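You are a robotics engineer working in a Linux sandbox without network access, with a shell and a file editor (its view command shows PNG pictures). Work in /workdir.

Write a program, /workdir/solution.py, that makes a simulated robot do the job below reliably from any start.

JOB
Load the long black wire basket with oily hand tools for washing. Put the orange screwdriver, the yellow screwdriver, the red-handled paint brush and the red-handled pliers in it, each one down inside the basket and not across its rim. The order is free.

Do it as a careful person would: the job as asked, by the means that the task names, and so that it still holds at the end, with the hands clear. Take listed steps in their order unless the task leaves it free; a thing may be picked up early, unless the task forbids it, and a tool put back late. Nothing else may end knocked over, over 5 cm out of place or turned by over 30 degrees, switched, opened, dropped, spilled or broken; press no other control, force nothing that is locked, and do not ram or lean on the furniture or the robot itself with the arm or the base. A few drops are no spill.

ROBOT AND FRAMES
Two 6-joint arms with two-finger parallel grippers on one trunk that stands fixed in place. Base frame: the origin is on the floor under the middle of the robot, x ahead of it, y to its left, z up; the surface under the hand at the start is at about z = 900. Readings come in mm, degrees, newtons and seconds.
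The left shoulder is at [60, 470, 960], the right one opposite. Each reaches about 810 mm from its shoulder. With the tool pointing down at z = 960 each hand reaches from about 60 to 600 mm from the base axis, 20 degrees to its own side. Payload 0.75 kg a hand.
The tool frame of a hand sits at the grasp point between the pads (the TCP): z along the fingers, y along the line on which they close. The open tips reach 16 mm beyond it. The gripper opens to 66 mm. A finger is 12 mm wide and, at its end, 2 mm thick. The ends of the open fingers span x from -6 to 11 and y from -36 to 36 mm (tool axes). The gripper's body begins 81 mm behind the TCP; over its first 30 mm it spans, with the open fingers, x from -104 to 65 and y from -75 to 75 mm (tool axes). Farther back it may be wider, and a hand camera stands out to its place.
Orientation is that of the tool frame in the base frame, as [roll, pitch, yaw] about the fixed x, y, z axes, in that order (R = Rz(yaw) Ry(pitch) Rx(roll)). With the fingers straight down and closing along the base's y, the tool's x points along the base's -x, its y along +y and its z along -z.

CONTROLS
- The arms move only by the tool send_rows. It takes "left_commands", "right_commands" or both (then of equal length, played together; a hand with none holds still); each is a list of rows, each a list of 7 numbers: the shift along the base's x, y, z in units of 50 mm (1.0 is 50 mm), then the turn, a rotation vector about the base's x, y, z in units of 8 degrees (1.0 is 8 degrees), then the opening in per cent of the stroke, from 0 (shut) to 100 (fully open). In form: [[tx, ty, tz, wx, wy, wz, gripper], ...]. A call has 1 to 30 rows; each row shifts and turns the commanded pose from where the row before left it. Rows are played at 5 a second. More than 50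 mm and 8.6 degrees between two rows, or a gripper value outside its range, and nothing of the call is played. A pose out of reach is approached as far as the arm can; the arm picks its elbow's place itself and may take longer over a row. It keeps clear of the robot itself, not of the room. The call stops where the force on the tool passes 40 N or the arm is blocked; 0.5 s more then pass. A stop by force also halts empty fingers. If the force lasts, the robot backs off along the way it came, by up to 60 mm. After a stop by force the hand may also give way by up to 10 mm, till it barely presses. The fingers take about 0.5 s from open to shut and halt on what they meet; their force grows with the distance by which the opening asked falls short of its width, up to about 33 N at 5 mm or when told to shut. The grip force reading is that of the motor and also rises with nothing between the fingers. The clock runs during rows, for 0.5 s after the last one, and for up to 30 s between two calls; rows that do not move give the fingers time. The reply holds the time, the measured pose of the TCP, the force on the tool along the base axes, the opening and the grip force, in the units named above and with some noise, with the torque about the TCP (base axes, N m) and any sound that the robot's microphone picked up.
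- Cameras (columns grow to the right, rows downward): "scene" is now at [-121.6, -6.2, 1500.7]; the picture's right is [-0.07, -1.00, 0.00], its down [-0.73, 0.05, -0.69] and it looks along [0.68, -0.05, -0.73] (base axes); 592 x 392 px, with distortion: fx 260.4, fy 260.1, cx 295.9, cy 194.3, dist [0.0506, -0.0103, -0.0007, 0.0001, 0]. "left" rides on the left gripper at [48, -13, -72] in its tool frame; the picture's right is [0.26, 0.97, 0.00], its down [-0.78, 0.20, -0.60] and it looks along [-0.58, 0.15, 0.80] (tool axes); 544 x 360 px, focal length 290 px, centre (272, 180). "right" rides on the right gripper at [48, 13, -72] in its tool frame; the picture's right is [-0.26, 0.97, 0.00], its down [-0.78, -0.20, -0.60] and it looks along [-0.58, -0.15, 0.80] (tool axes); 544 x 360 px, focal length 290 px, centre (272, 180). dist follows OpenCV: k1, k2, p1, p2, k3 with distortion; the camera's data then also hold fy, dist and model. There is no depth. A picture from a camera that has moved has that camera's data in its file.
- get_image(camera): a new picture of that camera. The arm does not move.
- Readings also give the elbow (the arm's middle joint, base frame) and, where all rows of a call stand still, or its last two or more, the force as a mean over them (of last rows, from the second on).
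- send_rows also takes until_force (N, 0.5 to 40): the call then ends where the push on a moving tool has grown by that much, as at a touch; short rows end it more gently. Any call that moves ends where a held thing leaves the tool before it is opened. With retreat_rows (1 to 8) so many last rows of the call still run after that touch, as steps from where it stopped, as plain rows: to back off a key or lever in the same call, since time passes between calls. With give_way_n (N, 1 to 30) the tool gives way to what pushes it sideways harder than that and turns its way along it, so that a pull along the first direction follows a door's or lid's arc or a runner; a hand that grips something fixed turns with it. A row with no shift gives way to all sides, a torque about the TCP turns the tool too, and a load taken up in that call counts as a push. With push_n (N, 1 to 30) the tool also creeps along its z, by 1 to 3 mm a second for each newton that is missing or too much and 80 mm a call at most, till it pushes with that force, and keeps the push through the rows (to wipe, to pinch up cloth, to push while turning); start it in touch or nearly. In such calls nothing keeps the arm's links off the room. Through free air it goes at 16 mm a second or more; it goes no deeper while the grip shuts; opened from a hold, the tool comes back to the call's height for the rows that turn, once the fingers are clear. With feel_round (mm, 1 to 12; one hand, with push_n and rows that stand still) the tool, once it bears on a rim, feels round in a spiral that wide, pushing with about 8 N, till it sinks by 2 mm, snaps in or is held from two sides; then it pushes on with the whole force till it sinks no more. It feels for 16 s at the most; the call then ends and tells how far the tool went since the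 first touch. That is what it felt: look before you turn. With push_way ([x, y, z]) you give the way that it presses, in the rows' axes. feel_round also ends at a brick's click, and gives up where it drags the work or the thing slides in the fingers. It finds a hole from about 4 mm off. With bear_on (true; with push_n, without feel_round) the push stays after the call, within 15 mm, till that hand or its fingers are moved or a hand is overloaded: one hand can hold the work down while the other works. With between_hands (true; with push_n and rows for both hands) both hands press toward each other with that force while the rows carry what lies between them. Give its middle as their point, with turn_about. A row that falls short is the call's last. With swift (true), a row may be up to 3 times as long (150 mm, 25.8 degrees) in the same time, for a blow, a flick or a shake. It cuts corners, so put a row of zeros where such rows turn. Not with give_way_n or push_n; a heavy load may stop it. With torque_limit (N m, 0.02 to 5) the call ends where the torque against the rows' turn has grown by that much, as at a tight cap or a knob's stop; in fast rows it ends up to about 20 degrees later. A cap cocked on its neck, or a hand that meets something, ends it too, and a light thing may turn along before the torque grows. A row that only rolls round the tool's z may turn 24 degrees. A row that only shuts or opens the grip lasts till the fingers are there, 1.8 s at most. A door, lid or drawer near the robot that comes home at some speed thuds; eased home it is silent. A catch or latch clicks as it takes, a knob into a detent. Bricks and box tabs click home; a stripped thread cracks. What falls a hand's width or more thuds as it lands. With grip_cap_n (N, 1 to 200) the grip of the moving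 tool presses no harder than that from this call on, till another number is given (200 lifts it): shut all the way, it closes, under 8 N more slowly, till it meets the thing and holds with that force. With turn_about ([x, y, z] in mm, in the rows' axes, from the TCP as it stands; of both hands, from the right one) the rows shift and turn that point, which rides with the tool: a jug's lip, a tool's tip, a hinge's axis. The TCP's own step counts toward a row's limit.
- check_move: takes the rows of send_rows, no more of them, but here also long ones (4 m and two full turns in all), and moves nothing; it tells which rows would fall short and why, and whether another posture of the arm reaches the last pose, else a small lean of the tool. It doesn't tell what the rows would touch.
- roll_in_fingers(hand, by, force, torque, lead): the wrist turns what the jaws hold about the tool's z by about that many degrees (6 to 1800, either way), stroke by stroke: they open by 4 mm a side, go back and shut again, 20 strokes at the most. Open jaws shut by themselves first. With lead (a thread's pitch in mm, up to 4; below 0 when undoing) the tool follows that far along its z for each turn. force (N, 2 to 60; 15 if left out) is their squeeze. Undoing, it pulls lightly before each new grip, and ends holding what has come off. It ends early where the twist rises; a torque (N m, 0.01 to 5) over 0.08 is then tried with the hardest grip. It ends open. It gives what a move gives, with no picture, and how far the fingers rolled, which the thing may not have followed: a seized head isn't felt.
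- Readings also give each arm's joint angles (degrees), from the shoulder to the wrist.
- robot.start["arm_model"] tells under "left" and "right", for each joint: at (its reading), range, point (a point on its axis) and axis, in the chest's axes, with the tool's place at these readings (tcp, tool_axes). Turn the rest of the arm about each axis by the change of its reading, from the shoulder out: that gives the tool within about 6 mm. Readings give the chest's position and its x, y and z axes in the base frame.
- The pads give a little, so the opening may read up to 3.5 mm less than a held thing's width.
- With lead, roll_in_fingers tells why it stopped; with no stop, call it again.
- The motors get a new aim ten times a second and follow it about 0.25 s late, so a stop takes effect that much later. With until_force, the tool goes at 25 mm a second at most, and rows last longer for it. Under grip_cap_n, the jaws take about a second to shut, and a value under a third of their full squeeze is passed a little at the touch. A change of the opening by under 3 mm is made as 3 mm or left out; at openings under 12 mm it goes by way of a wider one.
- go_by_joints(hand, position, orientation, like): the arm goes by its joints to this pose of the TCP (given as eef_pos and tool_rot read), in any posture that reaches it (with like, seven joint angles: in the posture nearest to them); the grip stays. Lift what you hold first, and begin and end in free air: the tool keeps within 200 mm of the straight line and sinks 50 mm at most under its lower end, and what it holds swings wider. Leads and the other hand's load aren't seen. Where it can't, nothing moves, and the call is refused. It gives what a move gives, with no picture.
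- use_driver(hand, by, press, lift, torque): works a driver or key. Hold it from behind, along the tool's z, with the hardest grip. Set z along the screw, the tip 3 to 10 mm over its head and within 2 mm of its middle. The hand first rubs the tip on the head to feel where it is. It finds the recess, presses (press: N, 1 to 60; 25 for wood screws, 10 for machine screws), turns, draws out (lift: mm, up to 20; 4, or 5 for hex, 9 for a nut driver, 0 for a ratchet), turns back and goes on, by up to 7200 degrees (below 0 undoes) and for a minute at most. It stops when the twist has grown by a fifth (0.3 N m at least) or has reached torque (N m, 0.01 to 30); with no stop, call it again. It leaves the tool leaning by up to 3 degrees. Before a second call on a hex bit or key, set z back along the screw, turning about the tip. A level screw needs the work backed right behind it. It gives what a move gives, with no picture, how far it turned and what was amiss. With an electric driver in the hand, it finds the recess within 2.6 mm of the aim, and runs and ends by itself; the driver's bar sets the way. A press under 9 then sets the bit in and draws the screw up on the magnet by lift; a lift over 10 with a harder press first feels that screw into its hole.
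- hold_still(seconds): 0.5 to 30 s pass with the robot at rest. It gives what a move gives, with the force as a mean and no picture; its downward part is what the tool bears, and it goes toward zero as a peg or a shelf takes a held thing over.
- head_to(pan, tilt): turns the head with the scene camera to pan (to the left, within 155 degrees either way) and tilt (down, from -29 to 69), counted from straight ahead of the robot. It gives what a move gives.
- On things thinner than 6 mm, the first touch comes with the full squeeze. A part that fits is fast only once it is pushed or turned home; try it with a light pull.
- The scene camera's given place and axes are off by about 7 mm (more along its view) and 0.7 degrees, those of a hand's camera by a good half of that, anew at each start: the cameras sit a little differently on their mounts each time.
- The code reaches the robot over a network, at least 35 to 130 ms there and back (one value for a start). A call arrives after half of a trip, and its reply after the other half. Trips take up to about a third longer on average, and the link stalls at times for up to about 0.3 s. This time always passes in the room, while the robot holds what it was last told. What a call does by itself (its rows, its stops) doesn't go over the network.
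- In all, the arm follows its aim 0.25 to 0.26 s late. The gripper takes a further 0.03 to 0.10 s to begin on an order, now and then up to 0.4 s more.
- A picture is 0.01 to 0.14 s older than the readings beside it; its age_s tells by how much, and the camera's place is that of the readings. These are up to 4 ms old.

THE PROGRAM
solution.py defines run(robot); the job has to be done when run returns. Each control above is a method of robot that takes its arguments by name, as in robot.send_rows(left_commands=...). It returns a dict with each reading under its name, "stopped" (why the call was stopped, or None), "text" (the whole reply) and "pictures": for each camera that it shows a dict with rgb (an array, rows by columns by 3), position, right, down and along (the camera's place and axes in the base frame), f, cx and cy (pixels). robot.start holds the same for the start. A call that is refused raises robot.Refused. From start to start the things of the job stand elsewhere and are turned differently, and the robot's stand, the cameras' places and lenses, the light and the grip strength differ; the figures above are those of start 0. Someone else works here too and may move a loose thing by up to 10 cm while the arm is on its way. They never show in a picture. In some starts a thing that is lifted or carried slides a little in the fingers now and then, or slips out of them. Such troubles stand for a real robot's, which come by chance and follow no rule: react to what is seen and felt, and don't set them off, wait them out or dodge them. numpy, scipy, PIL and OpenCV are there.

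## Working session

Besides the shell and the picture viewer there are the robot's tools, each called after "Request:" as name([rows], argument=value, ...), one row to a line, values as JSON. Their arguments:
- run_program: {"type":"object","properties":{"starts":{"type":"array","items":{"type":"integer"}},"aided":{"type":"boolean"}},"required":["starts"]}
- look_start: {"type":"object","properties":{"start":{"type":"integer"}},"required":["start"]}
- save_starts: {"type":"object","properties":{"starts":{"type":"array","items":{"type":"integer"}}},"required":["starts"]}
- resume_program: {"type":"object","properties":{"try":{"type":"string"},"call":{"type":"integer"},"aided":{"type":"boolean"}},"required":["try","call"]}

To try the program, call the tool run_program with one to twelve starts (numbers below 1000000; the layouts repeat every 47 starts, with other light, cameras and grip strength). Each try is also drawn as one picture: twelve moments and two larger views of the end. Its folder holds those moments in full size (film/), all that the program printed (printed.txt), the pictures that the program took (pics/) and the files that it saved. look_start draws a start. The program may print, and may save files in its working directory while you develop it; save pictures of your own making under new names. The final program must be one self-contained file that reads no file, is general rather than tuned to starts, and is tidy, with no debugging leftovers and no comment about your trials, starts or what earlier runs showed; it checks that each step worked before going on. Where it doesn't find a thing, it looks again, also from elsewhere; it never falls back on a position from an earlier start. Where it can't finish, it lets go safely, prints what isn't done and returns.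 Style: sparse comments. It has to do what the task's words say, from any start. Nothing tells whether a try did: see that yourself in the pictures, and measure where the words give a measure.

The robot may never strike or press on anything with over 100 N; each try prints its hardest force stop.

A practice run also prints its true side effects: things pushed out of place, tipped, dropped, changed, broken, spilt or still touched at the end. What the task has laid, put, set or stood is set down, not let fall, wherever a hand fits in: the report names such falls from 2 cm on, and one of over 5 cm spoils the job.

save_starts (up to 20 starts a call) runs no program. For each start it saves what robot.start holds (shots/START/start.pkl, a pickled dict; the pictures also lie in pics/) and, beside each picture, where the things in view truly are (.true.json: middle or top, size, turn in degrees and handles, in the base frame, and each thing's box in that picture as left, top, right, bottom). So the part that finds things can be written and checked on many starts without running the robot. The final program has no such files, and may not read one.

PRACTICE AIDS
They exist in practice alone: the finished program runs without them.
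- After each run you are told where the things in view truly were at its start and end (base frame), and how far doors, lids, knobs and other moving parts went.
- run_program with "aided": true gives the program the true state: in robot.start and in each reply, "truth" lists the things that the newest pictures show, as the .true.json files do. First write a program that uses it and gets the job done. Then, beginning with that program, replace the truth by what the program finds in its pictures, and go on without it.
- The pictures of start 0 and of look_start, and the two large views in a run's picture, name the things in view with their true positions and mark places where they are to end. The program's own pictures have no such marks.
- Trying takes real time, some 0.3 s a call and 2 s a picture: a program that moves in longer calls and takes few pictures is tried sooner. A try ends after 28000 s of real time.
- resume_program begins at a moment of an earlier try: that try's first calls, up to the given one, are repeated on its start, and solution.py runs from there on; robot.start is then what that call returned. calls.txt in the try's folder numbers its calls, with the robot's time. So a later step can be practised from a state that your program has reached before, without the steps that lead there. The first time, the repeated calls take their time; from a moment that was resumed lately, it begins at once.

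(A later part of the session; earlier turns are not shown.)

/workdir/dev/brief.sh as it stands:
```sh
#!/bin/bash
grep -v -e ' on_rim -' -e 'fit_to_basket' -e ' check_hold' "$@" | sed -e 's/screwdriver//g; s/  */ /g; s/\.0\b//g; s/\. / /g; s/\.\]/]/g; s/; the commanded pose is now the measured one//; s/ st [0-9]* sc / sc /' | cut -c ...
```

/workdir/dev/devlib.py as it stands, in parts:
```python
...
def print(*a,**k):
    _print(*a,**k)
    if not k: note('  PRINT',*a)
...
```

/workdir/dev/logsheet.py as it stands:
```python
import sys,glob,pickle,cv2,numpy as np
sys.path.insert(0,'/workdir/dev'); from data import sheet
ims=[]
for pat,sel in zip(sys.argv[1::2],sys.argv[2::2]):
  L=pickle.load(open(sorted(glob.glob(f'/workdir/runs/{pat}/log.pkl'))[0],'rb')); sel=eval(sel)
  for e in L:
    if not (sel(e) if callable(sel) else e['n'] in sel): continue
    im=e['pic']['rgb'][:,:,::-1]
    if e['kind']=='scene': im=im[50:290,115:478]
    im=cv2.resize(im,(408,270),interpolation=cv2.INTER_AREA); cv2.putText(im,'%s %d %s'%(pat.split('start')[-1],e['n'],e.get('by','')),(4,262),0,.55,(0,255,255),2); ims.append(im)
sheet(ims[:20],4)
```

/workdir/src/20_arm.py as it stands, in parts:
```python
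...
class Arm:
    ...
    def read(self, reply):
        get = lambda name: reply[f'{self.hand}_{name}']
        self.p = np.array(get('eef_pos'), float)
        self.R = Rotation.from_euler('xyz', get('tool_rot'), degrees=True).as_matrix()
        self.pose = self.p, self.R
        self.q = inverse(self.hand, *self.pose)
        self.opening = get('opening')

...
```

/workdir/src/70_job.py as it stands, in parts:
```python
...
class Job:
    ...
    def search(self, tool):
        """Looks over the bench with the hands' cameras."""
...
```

View /workdir/pics/z.png

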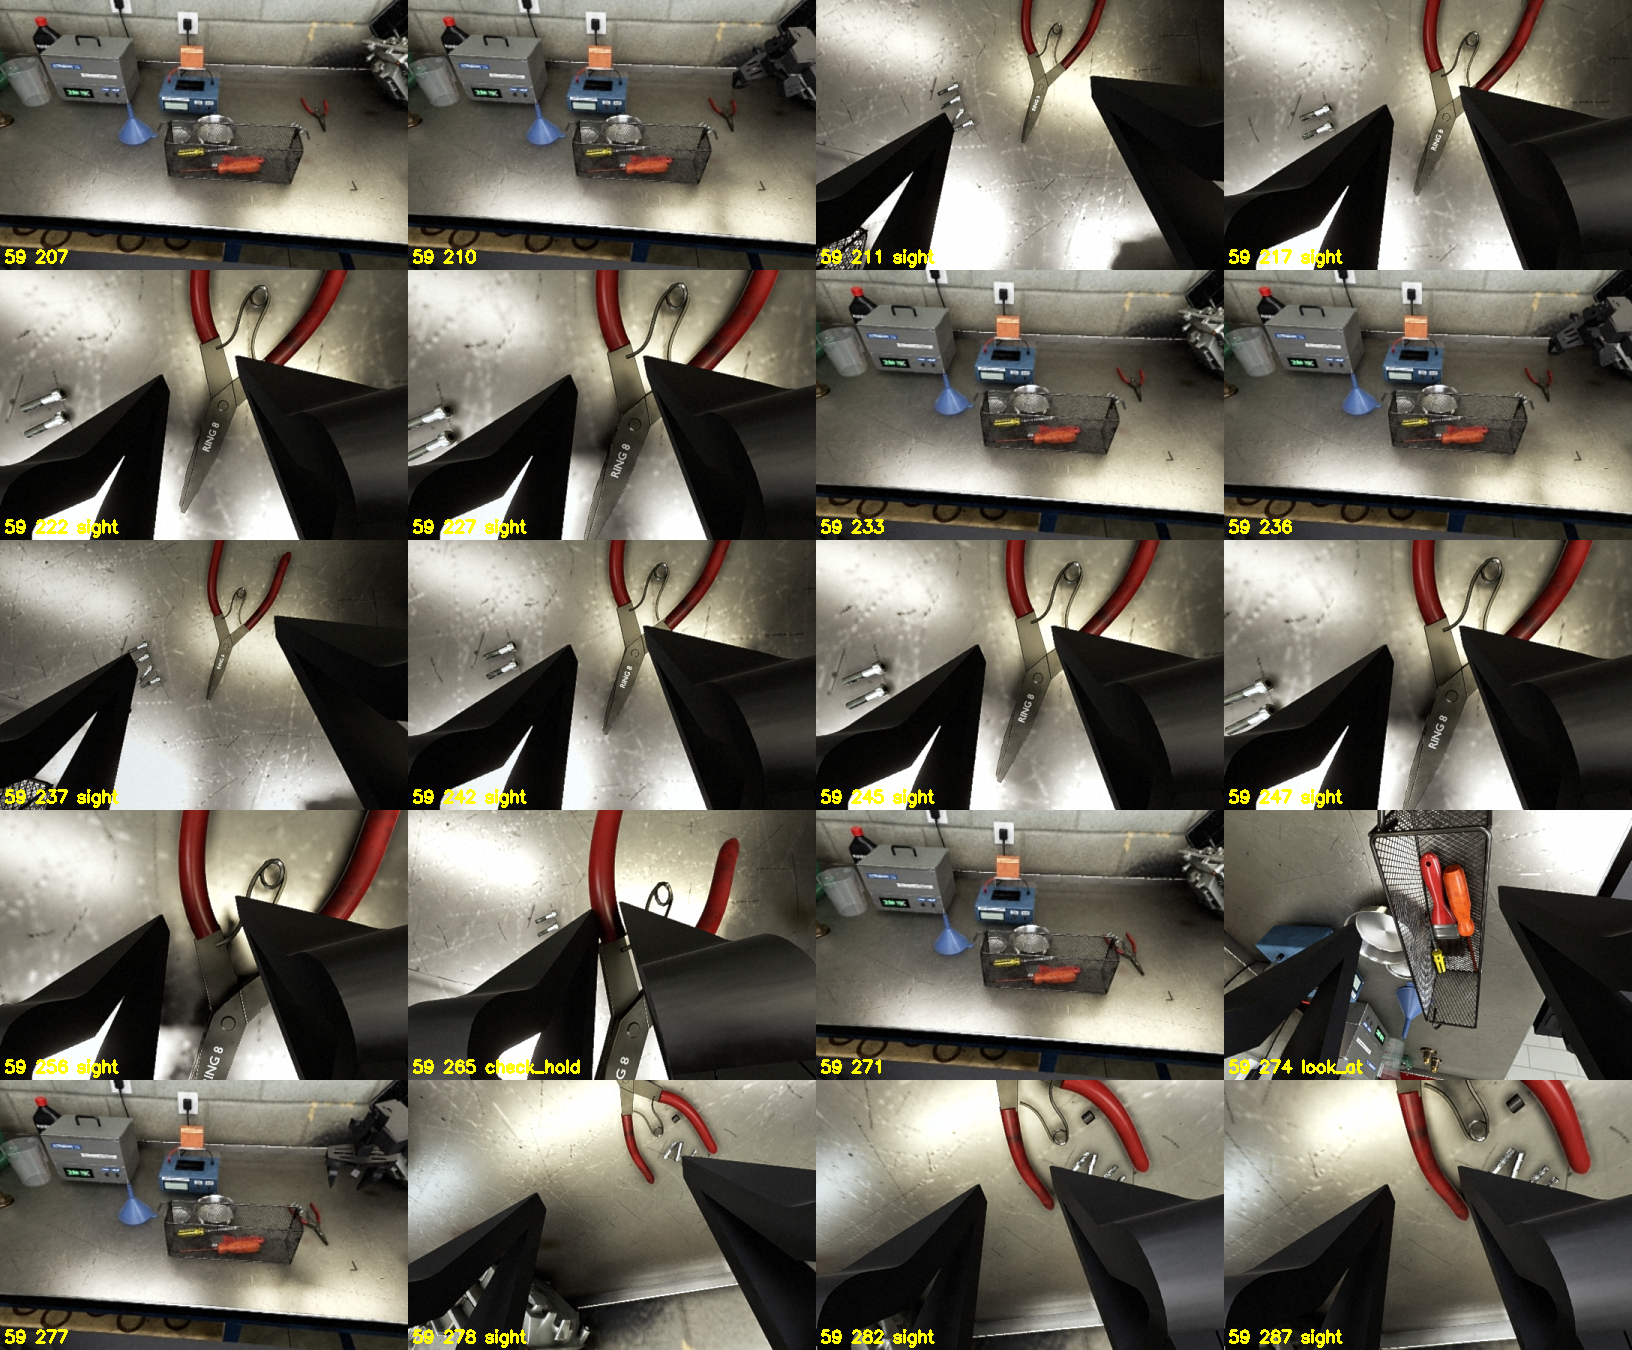

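```bash
cd /workdir && dev/brief.sh runs/025_start53/notes.txt | grep -v -e ' inspect' -e ' sight S' | sed -n '/pliers T/,$p'
```

```text
220 291s locate S([ 605 -410 907] 104 seen 1.00 m 0.76 f 0.55 sc 1.17) pliers T([605, -465, 906] yaw -3 tilt 0 z [899, 914])
220 291s plan_pick H(right pli t22 l0 + g0) S([ 605 -410 907] 104 seen 1.00 m 0.76 f 0.55 sc 1.17)
249 322s touch_down - p[ 641 -455 919] op 31.7 g0 F[3.2, 2.2, 4.2] exp 924
253 328s grasp S([ 605 -419 912] 104 seen 0.81 m 0.99 f 0.65 sc 1.37) p[ 619 -460 1079] op 11.9 g34 F[25.4, 3.3, 5]
254 328s find_in_hand S([ 583 -421 1071] 104 seen 0.52 m 0.93 f 0.00 sc 0.00) op 11.9 p[ 619 -460 1079] T([585, -464, 1065] yaw -7 tilt 2 z [1055, 1076])
258 337s find_in_hand S([ 485 -161 1196] -112 seen 0.68 m 0.70 f 0.00 sc 0.00) op 11.6 p[ 472 -143 1160] T([501, -135, 1173] yaw -144 tilt 65 z [1094, 1251])
262 348s find_in_hand S([ 495 -136 1216] 72 seen 0.54 m 0.97 f 0.00 sc 0.00) op 11.6 p[ 489 -189 1208] T([485, -165, 1179] yaw -67 tilt 54 z [1088, 1270])
266 360s find_in_hand S([ 483 -161 1189] -118 seen 0.75 m 0.55 f 0.00 sc 0.00) op 11.6 p[ 476 -147 1152] T([504, -136, 1165] yaw -139 tilt 63 z [1088, 1241])
269 363s find_in_hand S([ 509 -100 1195] -69 seen 0.55 m 0.94 f 0.00 sc 0.00) op 11.6 p[ 479 -86 1171] T([504, -70, 1184] yaw -134 tilt 58 z [1129, 1238])
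273 375s find_in_hand S([ 488 -120 1190] 86 seen 0.56 m 0.91 f 0.00 sc 0.00) op 11.6 p[ 491 -174 1190] T([484, -156, 1158] yaw -55 tilt 55 z [1072, 1244])
273 375s plan_relay S([ 614 -468 907] -106 seen 0.00 m 0.00 f 0.00 sc 0.00) 
290 403s touch_down - p[ 601 -413 918] op 11.6 g33 F[27.3, -3, 13.4] exp 921
 PRINT pliers: it could not be brought into the basket
298 425s locate S([ 610 -455 907] -108 seen 0.80 m 0.70 f 0.28 sc 0.74) pliers T([633, -426, 906] yaw 143 tilt 0 z [899, 914])
298 425s plan_pick H(right pli t22 l0 - g0) S([ 610 -455 907] -108 seen 0.80 m 0.70 f 0.28 sc 0.74)
326 457s touch_down - p[ 600 -414 918] op 31 g0 F[-1.7, 1.7, 9.6] exp 918
330 462s grasp S([ 611 -465 906] -107 seen 0.37 m 0.81 f 0.35 sc 0.86) p[ 570 -423 1075] op 13.2 g33 F[6.9, 1.4, -5.6]
331 462s find_in_hand S([ 579 -473 1063] -106 seen 0.23 m 0.75 f 0.00 sc 0.00) op 13.2 p[ 569 -424 1075] T([601, -435, 1062] yaw 143 tilt 1 z [1053, 1071])
335 472s find_in_hand S([ 496 -151 1107] 90 seen 0.24 m 0.96 f 0.00 sc 0.00) op 13.2 p[ 499 -176 1152] T([494, -194, 1119] yaw 13 tilt 62 z [1069, 1169])
341 476s find_in_hand S([ 491 -145 1116] 88 seen 0.24 m 0.99 f 0.00 sc 0.00) op 13.2 p[ 492 -171 1160] T([489, -189, 1127] yaw 13 tilt 65 z [1080, 1173])
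347 481s find_in_hand S([ 490 -113 1068] 88 seen 0.24 m 0.99 f 0.00 sc 0.00) op 13.2 p[ 491 -138 1113] T([488, -157, 1080] yaw 15 tilt 65 z [1031, 1130])
358 497s put_in - D(c169 [ 499 -177 1157]->[ 498 -112 1049] z[ 7 -0 -7]) T([530, -89, 956] yaw 10 tilt 83 z [929, 983])
364 515s locate - pliers T([530, -89, 956] yaw 10 tilt 83 z [929, 983])
 PRINT All four tools are in the basket.
```

```bash
cd /workdir && dev/brief.sh runs/025_start50/notes.txt | head -70
```

```text
 3 BASKET B([ 444 -114] 0.8 0.74) [429, -108, 905]
 6 15s inspect B([ 444 -114] 0.8 0.74) offset [0 0 0] contents [0, 0, 0, 0]
 11 30s inspect B([ 435 -101] 0.8 0.74) offset [ 9.7 -12.6 0 ] contents [3, 0, 0, 0]
 14 40s locate S([ 269 -141 917] -108 seen 1.00 m 0.29 f 0.34 sc 0.45) orange T([298, -55, 920] yaw 84 tilt 3 z [896, 944])
 14 40s plan_pick H(right ora t-11 l0 +) S([ 269 -141 917] -108 seen 1.00 m 0.29 f 0.34 sc 0.45)
 18 51s sight S([289 -75 919] 86 seen 1.00 m 0.71 f 0.39 sc 1.07) 
 18 51s plan_pick H(right ora t22 l0 -) S([281 -81 916] 86 seen 1.00 m 0.71 f 0.39 sc 1.07)
 22 58s sight S([296 -77 922] 86 seen 0.91 m 0.92 f 0.74 sc 1.61) 
 25 61s sight S([295 -82 922] 86 seen 0.60 m 0.91 f 0.58 sc 1.33) 
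 28 64s sight S([295 -83 922] 85 seen 0.60 m 0.90 f 0.60 sc 1.35) 
 30 65s sight S([295 -84 920] 85 seen 0.60 m 0.96 f 0.67 sc 1.43) 
 41 74s touch_down - p[296 -82 922] op 48.6 g0 F[0.6, -2.4, 8.8] exp 922
 42 74s sight S([294 -87 920] 85 seen 0.56 m 0.91 f 0.78 sc 1.43) 
 STOP call 46 stopped in row 11 (right hand): the held thing left the tool
 PRINT orange : stopped in row 11 (right hand): the held thing left the tool
 52 92s locate S([370 -71 917] -7 seen 0.72 m 0.64 f 0.69 sc 1.02) orange T([293, -69, 1027] yaw -127 tilt 93 z [898, 1155])
 52 92s plan_pick H(right ora t-33 l-30 +) S([370 -71 917] -7 seen 0.72 m 0.64 f 0.69 sc 1.02)
 57 103s sight - 
 PRINT orange : it was not seen from above
 63 122s inspect B([ 428 -108] 0.9 0.74) offset [14.3 -6 0 ] contents [0, 0, 0, 0]
 82 169s search - 
 PRINT orange : it was not found
 88 186s inspect B([ 430 -108] 1.1 0.74) offset [14.3 -6 0 ] contents [0, 0, 0, 0]
 88 186s locate S([370 -72 917] -8 seen 0.69 m 0.64 f 0.67 sc 1.00) orange T([293, -69, 1027] yaw -127 tilt 93 z [898, 1155])
 88 186s plan_pick H(right ora t33 l30 -) S([370 -72 917] -8 seen 0.69 m 0.64 f 0.67 sc 1.00)
 92 194s sight - 
 PRINT orange : it was not seen from above
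 98 211s inspect B([ 428 -108] 1 0.74) offset [14.3 -6 0 ] contents [0, 0, 0, 0]
105 226s search S([340 16 918] 58 seen 0.99 m 0.48 f 0.50 sc 0.76) 
105 226s locate S([340 16 918] 58 seen 0.99 m 0.48 f 0.50 sc 0.76) orange T([293, -69, 1027] yaw -127 tilt 93 z [898, 1155])
105 226s plan_pick H(right ora t-33 l30 +) S([340 16 918] 58 seen 0.99 m 0.48 f 0.50 sc 0.76)
111 244s sight S([361 -98 918] -31 seen 0.63 m 0.82 f 0.62 sc 1.24) 
111 244s plan_pick H(right ora t-33 l-30 +) S([361 -98 918] -31 seen 0.63 m 0.82 f 0.62 sc 1.24)
115 251s sight S([332 5 918] 53 seen 1.00 m 0.63 f 0.75 sc 1.37) 
115 251s plan_pick H(right ora t-33 l15 +) S([332 5 918] 53 seen 1.00 m 0.63 f 0.75 sc 1.37)
119 259s sight S([ 349 -120 918] -48 seen 0.46 m 0.72 f 0.43 sc 0.75) 
119 259s plan_pick H(right ora t-33 l-30 +) S([ 349 -120 918] -48 seen 0.46 m 0.72 f 0.43 sc 0.75)
123 266s sight S([351 -14 917] 35 seen 1.00 m 0.61 f 0.69 sc 1.23) 
123 266s plan_pick H(right ora t-33 l30 +) S([351 -14 917] 35 seen 1.00 m 0.61 f 0.69 sc 1.23)
127 273s sight S([ 353 -109 916] -41 seen 0.85 m 0.55 f 0.70 sc 1.23) 
 PRINT orange : it was seen in a new place each time
133 293s inspect B([ 430 -109] 1.2 0.74) offset [14.3 -6 0 ] contents [0, 0, 0, 0]
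133 293s locate S([ 331 -159 917] -77 seen 1.00 m 0.49 f 0.46 sc 0.81) orange T([335, -193, 916] yaw -78 tilt 90 z [900, 931])
133 293s plan_pick H(right ora t-0 l30 -) S([ 331 -159 917] -77 seen 1.00 m 0.49 f 0.46 sc 0.81)
138 305s sight S([ 322 -148 919] -72 seen 0.73 m 0.80 f 0.36 sc 1.09) 
144 311s sight S([ 319 -150 924] -72 seen 0.61 m 0.88 f 0.56 sc 1.31) 
147 313s sight S([ 322 -153 922] -71 seen 0.58 m 0.92 f 0.53 sc 1.30) 
152 317s sight S([ 321 -152 923] -72 seen 0.56 m 0.92 f 0.58 sc 1.34) 
164 327s touch_down - p[ 318 -153 930] op 55 g0 F[-6, -10.4, 0.1] exp 935
165 327s sight S([ 323 -153 921] -73 seen 0.60 m 0.90 f 0.61 sc 1.35) 
170 331s touch_down - p[ 321 -150 927] op 42.6 g0 F[-2.7, -6.4, 0] exp 928
173 337s grasp S([ 321 -152 923] -72 seen 0.56 m 0.92 f 0.58 sc 1.34) p[ 235 -176 1088] op 32 g32 F[2, -0.4, -9.9]
174 337s find_in_hand S([ 242 -178 1077] -72 seen 0.49 m 0.89 f 0.00 sc 0.00) op 32 p[ 235 -176 1088] T([253, -218, 1072] yaw -77 tilt 112 z [1049, 1096])
177 340s find_in_hand S([ 443 -164 1161] -93 seen 0.44 m 0.82 f 0.00 sc 0.00) op 31 p[ 443 -169 1175] T([435, -194, 1136] yaw -99 tilt 81 z [1045, 1227])
183 345s find_in_hand S([ 439 -158 1179] -85 seen 0.46 m 0.81 f 0.00 sc 0.00) op 31 p[ 439 -162 1192] T([436, -186, 1151] yaw -91 tilt 83 z [1057, 1245])
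187 348s find_in_hand S([ 433 -121 1111] -86 seen 0.45 m 0.87 f 0.00 sc 0.00) op 31 p[ 433 -126 1124] T([428, -148, 1083] yaw -92 tilt 84 z [986, 1180])
200 365s put_in - D(c144 [ 432 -170 1185]->[ 430 -81 1035] z[-0 6 -8]) T([440, -119, 920] yaw -85 tilt 90 z [904, 935])
205 379s inspect B([ 428 -108] 1.1 0.74) offset [14.3 -6 0 ] contents [4197, 1193, 0, 1335]
205 379s locate - orange T([440, -119, 920] yaw -85 tilt 90 z [904, 935])
207 386s locate S([417 224 909] -169 seen 1.00 m 0.88 f 0.85 sc 1.53) paint brush T([374, 211, 908] yaw -168 tilt 0 z [900, 917])
207 386s plan_pick H(left pai t22 l0 +) S([417 224 909] -169 seen 1.00 m 0.88 f 0.85 sc 1.53)
211 399s sight S([409 214 908] -166 seen 1.00 m 0.98 f 0.84 sc 1.54) 
215 403s sight S([410 216 907] -167 seen 0.92 m 0.99 f 0.89 sc 1.62) 
220 408s sight S([409 215 909] -167 seen 0.81 m 1.00 f 0.86 sc 1.53) 
224 410s sight S([408 215 909] -167 seen 0.85 m 0.98 f 0.89 sc 1.56) 
232 417s touch_down - p[402 213 920] op 42.9 g0 F[-1.6, -1.6, 12.7] exp 919
233 417s sight S([409 216 909] -167 seen 0.88 m 0.95 f 0.88 sc 1.55) 
236 422s grasp S([408 215 909] -167 seen 0.85 m 0.98 f 0.89 sc 1.56) p[ 403 212 1073] op 23.4 g33 F[0.1, -0.3, -9.8]
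237 422s find_in_hand S([ 410 213 1064] -168 seen 0.52 m 0.89 f 0.00 sc 0.00) op 23.4 p[ 403 213 1074] T([375, 208, 1063] yaw -170 tilt 1 z [1053, 1072])
240 428s find_in_hand S([ 429 -43 1162] 91 seen 0.45 m 0.85 f 0.00 sc 0.00) op 21.8 p[ 430 -33 1167] T([431, -15, 1131] yaw 88 tilt 43 z [1050, 1212])
```

```bash
cd /workdir && python3 dev/logsheet.py 025_start53 'range(248,275)' 025_start50 '(42,49,52,56,57,63,111,123,127,130)'
```

```text
(no output)
```

View /workdir/pics/z.png

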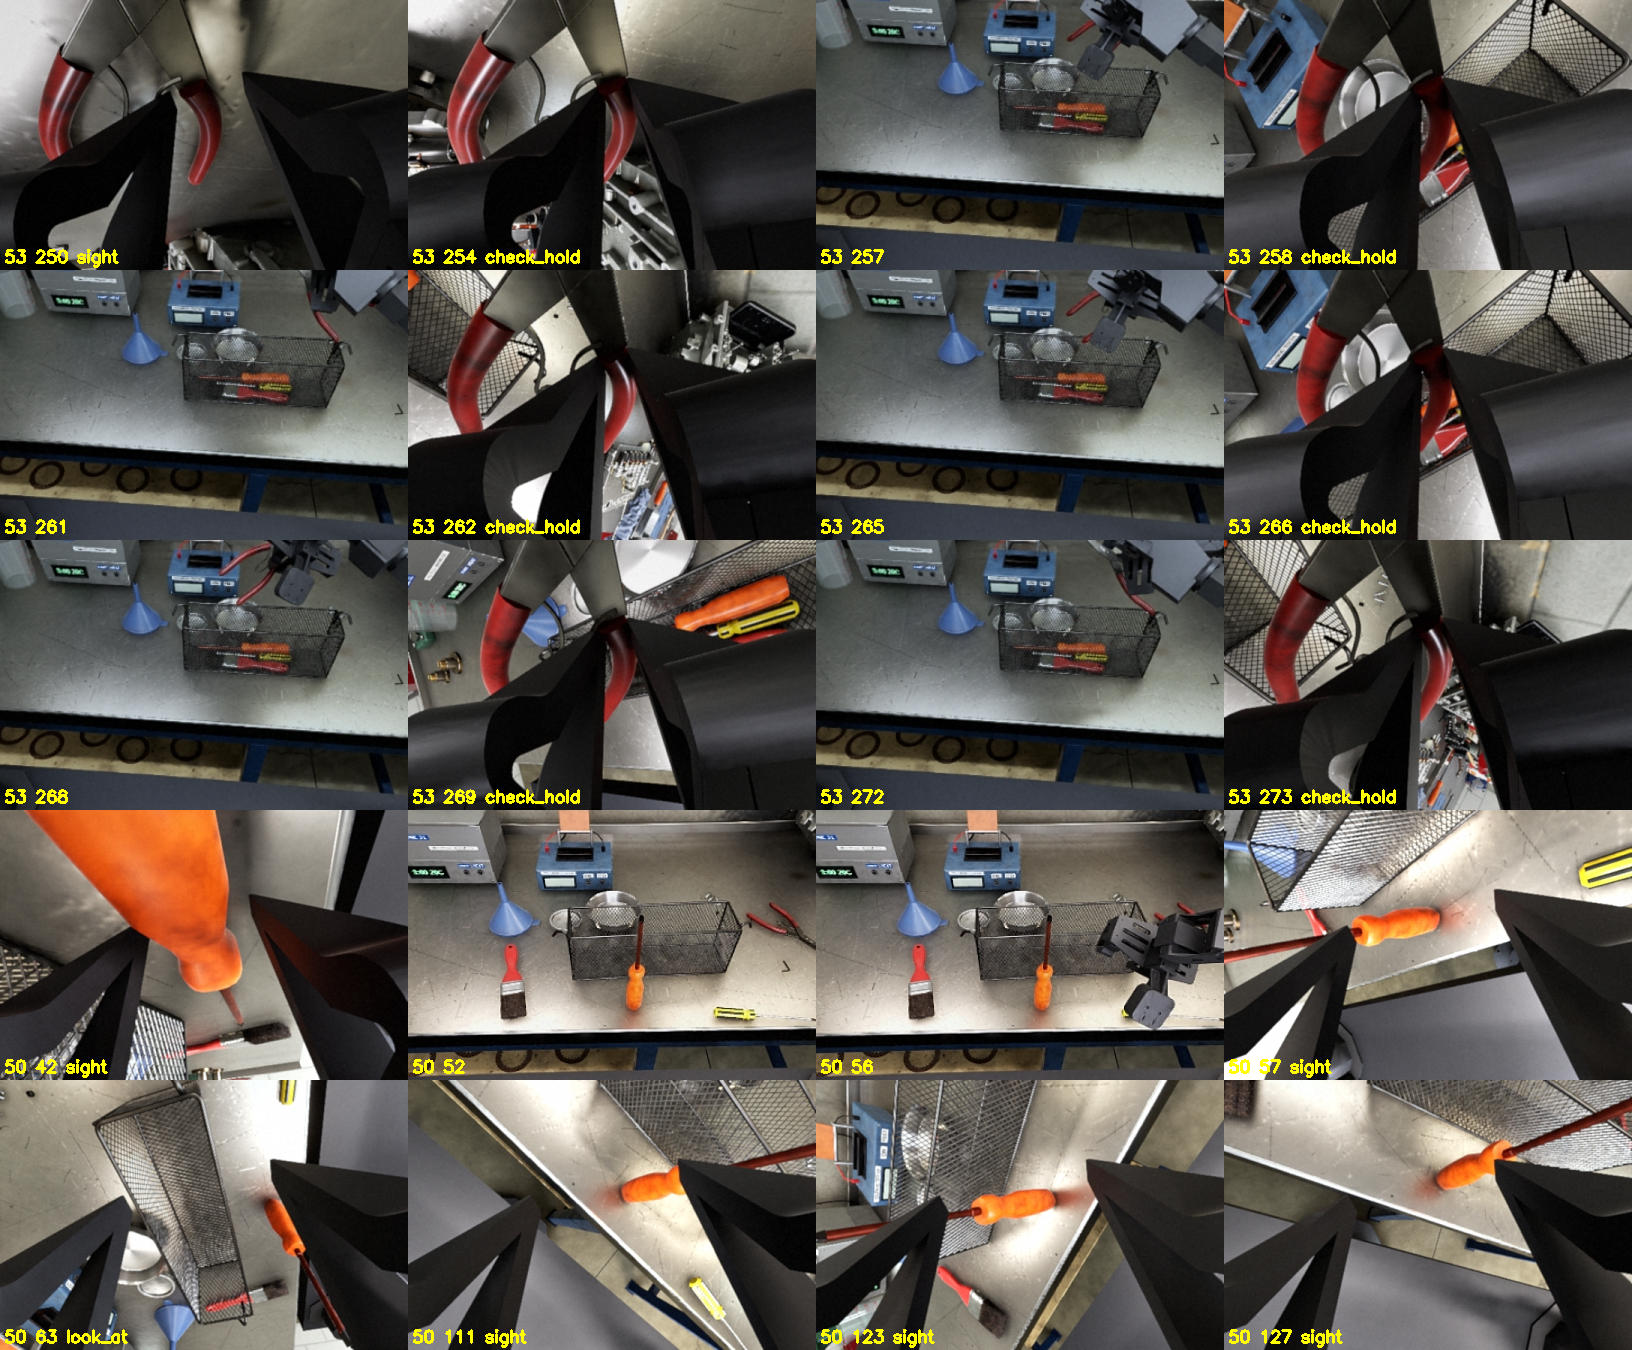

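```bash
cd /workdir && for f in runs/0*/notes.txt; do python3 - "$f" <<'E'
import sys,re
L=open(sys.argv[1]).read().split('\n')
for i,l in enumerate(L):
    if 'STOP' in l and 'left the tool' in l:
        prev=[m for m in L[:i] if re.search(r' (touch_down|grasp|find_in_hand|plan_relay) ',m)][-1].split()[2]
        pick=[m for m in L[:i] if ' plan_pick ' in m][-1]
        loc0=[m for m in L[:i] if ' locate ' in m][-1]
        nxt=[m for m in L[i:] if ' locate ' in m]
        T=lambda m: re.search(r'T\(.*',m).group(0).replace('.0','') if m and 'T(' in m else ''
        print(sys.argv[1].split('/')[1],re.search(r'row \d+',l).group(0),'after',prev,re.search(r'H\(.*?\)',pick).group(0),T(loc0)[:19],'->',T(nxt[0]) if nxt else '')
E
done; ls runs | awk -F_ '{print $1}' | uniq -c | tr '\n' ' '
```

```text
014_start12 row 10 after touch_down H(right ora t-0 l15 -) T([292, 17, 920] ya -> T([282, -18, 920] yaw -70 tilt 3 z [896, 944])
014_start47 row 6 after touch_down H(left pai t-33 l-14 -) T([426, 271, 908] y -> T([442, 289, 908] yaw 88 tilt 0 z [900, 917])
014_start47 row 5 after touch_down H(left pai t22 l14 +) T([442, 289, 908] y -> T([449, 291, 908] yaw 91 tilt 0 z [900, 917])
014_start47 row 10 after touch_down H(left pai t-33 l-14 -) T([449, 291, 908] y -> T([441, 323, 908] yaw 76 tilt 0 z [900, 917])
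014_start47 row 2 after touch_down H(right pli t-0 l5 -) T([599, -441, 906]  -> T([600, -444, 906] yaw 88 tilt 0 z [899, 914])
020_start59 row 11 after find_in_hand H(right pli t22 l0 -) T([615, -409, 906]  -> T([566, -355, 906] yaw 6 tilt 0 z [899, 914])
020_start59 row 6 after find_in_hand H(right pli t-22 l0 +) T([566, -355, 906]  -> T([428, -297, 906] yaw 70 tilt 0 z [899, 914])
020_start72 row 5 after touch_down H(left pai t-33 l0 +) T([326, 262, 908] y -> T([334, 265, 908] yaw -90 tilt 0 z [900, 917])
020_start72 row 11 after touch_down H(right yel t-11 l0 +) T([377, -323, 913]  -> T([335, -185, 910] yaw 109 tilt 90 z [900, 920])
020_start72 row 7 after touch_down H(right pli t-33 l0 -) T([546, -530, 906]  -> T([556, -509, 906] yaw -64 tilt 0 z [899, 914])
023_start47 row 8 after touch_down H(right yel t-22 l-7 +) T([323, -393, 913]  -> T([332, -388, 913] yaw -95 tilt 2 z [898, 929])
023_start59 row 7 after touch_down H(right pli t-22 l0 +) T([489, -393, 906]  -> T([495, -403, 906] yaw 42 tilt 0 z [899, 914])
023_start59 row 1 after find_in_hand H(right pli t-22 l0 +) T([495, -403, 906]  -> T([478, -458, 908] yaw 37 tilt 1 z [899, 917])
023_start72 row 8 after touch_down H(right pli t-33 l0 -) T([546, -530, 906]  -> T([556, -505, 906] yaw -61 tilt 0 z [899, 914])
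023_start72 row 7 after touch_down H(right pli t22 l0 +) T([556, -505, 906]  -> T([565, -488, 906] yaw -65 tilt 0 z [899, 914])
025_start50 row 11 after touch_down H(right ora t22 l0 -) T([298, -55, 920] y -> T([293, -69, 1027] yaw -127 tilt 93 z [898, 1155])
025_start50 row 6 after touch_down H(right yel t22 l0 -) T([258, -339, 913]  -> T([279, -342, 913] yaw -87 tilt 2 z [898, 929])
025_start50 row 8 after touch_down H(right pli t-22 l0 + g0) T([540, -503, 906]  -> T([530, -504, 906] yaw 99 tilt 0 z [899, 914])
025_start59 row 14 after find_in_hand H(right pli t-33 l8 - g0) T([762, -379, 906]  -> T([591, -319, 906] yaw 87 tilt 0 z [899, 914])
025_start72 row 11 after touch_down H(right pli t-33 l0 - g0) T([546, -530, 906]  -> T([629, -481, 906] yaw -90 tilt 0 z [899, 914])
      1 002       1 004       1 005       1 006       1 007       1 008       6 009       8 010       2 011       1 012       4 013       2 014       1 015       1 016       1 017       4 018       1 019       4 020       1 021       1 022       4 023       2 024       4 025 Traceback (most recent call last):
  File "<stdin>", line 6, in <module>
IndexError: list index out of range
Traceback (most recent call last):
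  File "<stdin>", line 6, in <module>
IndexError: list index out of range
Traceback (most recent call last):
  File "<stdin>", line 6, in <module>
IndexError: list index out of range
```

```bash
cd /workdir && cat dev/mk_held.py dev/t_held.py; ls -la dev/*.pkl 2>/dev/null; head -c 1500 dev/data.py
```

```text
exec(open('/workdir/dev/lib.py').read())
D=[];nom=None
for e in logs('0[12]'):
    if e['kind']!='hand' or 'by' not in e: continue
    if e['by']!='check_hold': nom=None; continue
    first=nom is None
    if first: nom=e['hold']
    e['nom']=nom; e['first']=first; D.append(e)
pickle.dump(D,open('/workdir/dev/held.pkl','wb')); print(len(D),sum(e['first'] for e in D),sorted({e['run'] for e in D}))
exec(open('/workdir/dev/lib.py').read())
ims=[]; show=eval(sys.argv[2]) if len(sys.argv)>2 else ()
pick=eval(sys.argv[1])
for e in pickle.load(open('/workdir/dev/held.pkl','rb')):
    if not pick(e): continue
    tool=BYNAME[e['nom'][0]]; place,G=e['nom'][1:]; v=hand_view(e); p,R=v.hand
    way=-np.sign(place[1])*27 if tool is PLIERS and abs(place[1])>10 else 0
    A=R@G.T; o=p-A@place; t0=time.time(); F=find_in_hand(v,tool,(o,A),way); dt=time.time()-t0
    f=max(F[:-1],key=lambda s:s.score); stay=F[-1]
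    T=R.T@f.axes@A.T@R; sh=R.T@(f.point+f.axes@place-p)
    t=e['truth'][tool.name.replace('pliers','ring pliers')]; tilt=lambda A:np.degrees(np.arccos(A[2,2]))
    low=lambda o,A:(o[2]+tool.balls@A[2]-tool.radii).min()
    print(e['run'][1:3],e['start'],e['n'],tool.name[:3],'+' if G[0,0]>0 else '-',sh.round().astype(int),turn_between(np.eye(3),T).round().astype(int),'m %.2f sc %.2f|stay %.2f %.2f|tilt %.0f %.0f T%d|low %+.0f %+.0f'%(f.match,f.score,stay.match,stay.score,tilt(A),tilt(f.axes),t['tilt'],low(o,A)-t['foot_top_z'][0],low(f.point,f.axes)-t['foot_top_z'][0]))
    if show(e) if callable(show) else (e['start'],e['n']) in show:
        im=e['pic']['rgb'][:,:,::-1].copy(); draw_sighting(im,v,tool,Sighting(o,A),(255,128,0)); draw_sighting(im,v,tool,f); cv2.putText(im,'%s %d %d'%(e['run'][:3],e['start'],e['n']),(4,350),0,.7,(0,255,255),2); ims.append(cv2.resize(im,(408,270),interpolation=cv2.INTER_AREA))
print(dt)
if ims: sheet(ims,4)
-rw-r--r-- 1 agent agent 111257281 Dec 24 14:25 dev/held.pkl
-rw-r--r-- 1 agent agent  42246438 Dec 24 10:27 dev/res.pkl
import pickle,glob,numpy as np,cv2
def pics(run):
    for f in sorted(glob.glob(f'/workdir/runs/{run}_*/log.pkl')):
        s=int(f.split('start')[1].split('/')[0])
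        for e in pickle.load(open(f,'rb')):
            if e[0]=='pic': yield (s,)+e[1:]
def sheet(ims,n=4,name='z'):
    ims=list(ims)
    while len(ims)%n: ims.append(ims[0]*0)
    cv2.imwrite(f'/workdir/pics/{name}.png',np.vstack([np.hstack(ims[i:i+n]) for i in range(0,len(ims),n)]))
```

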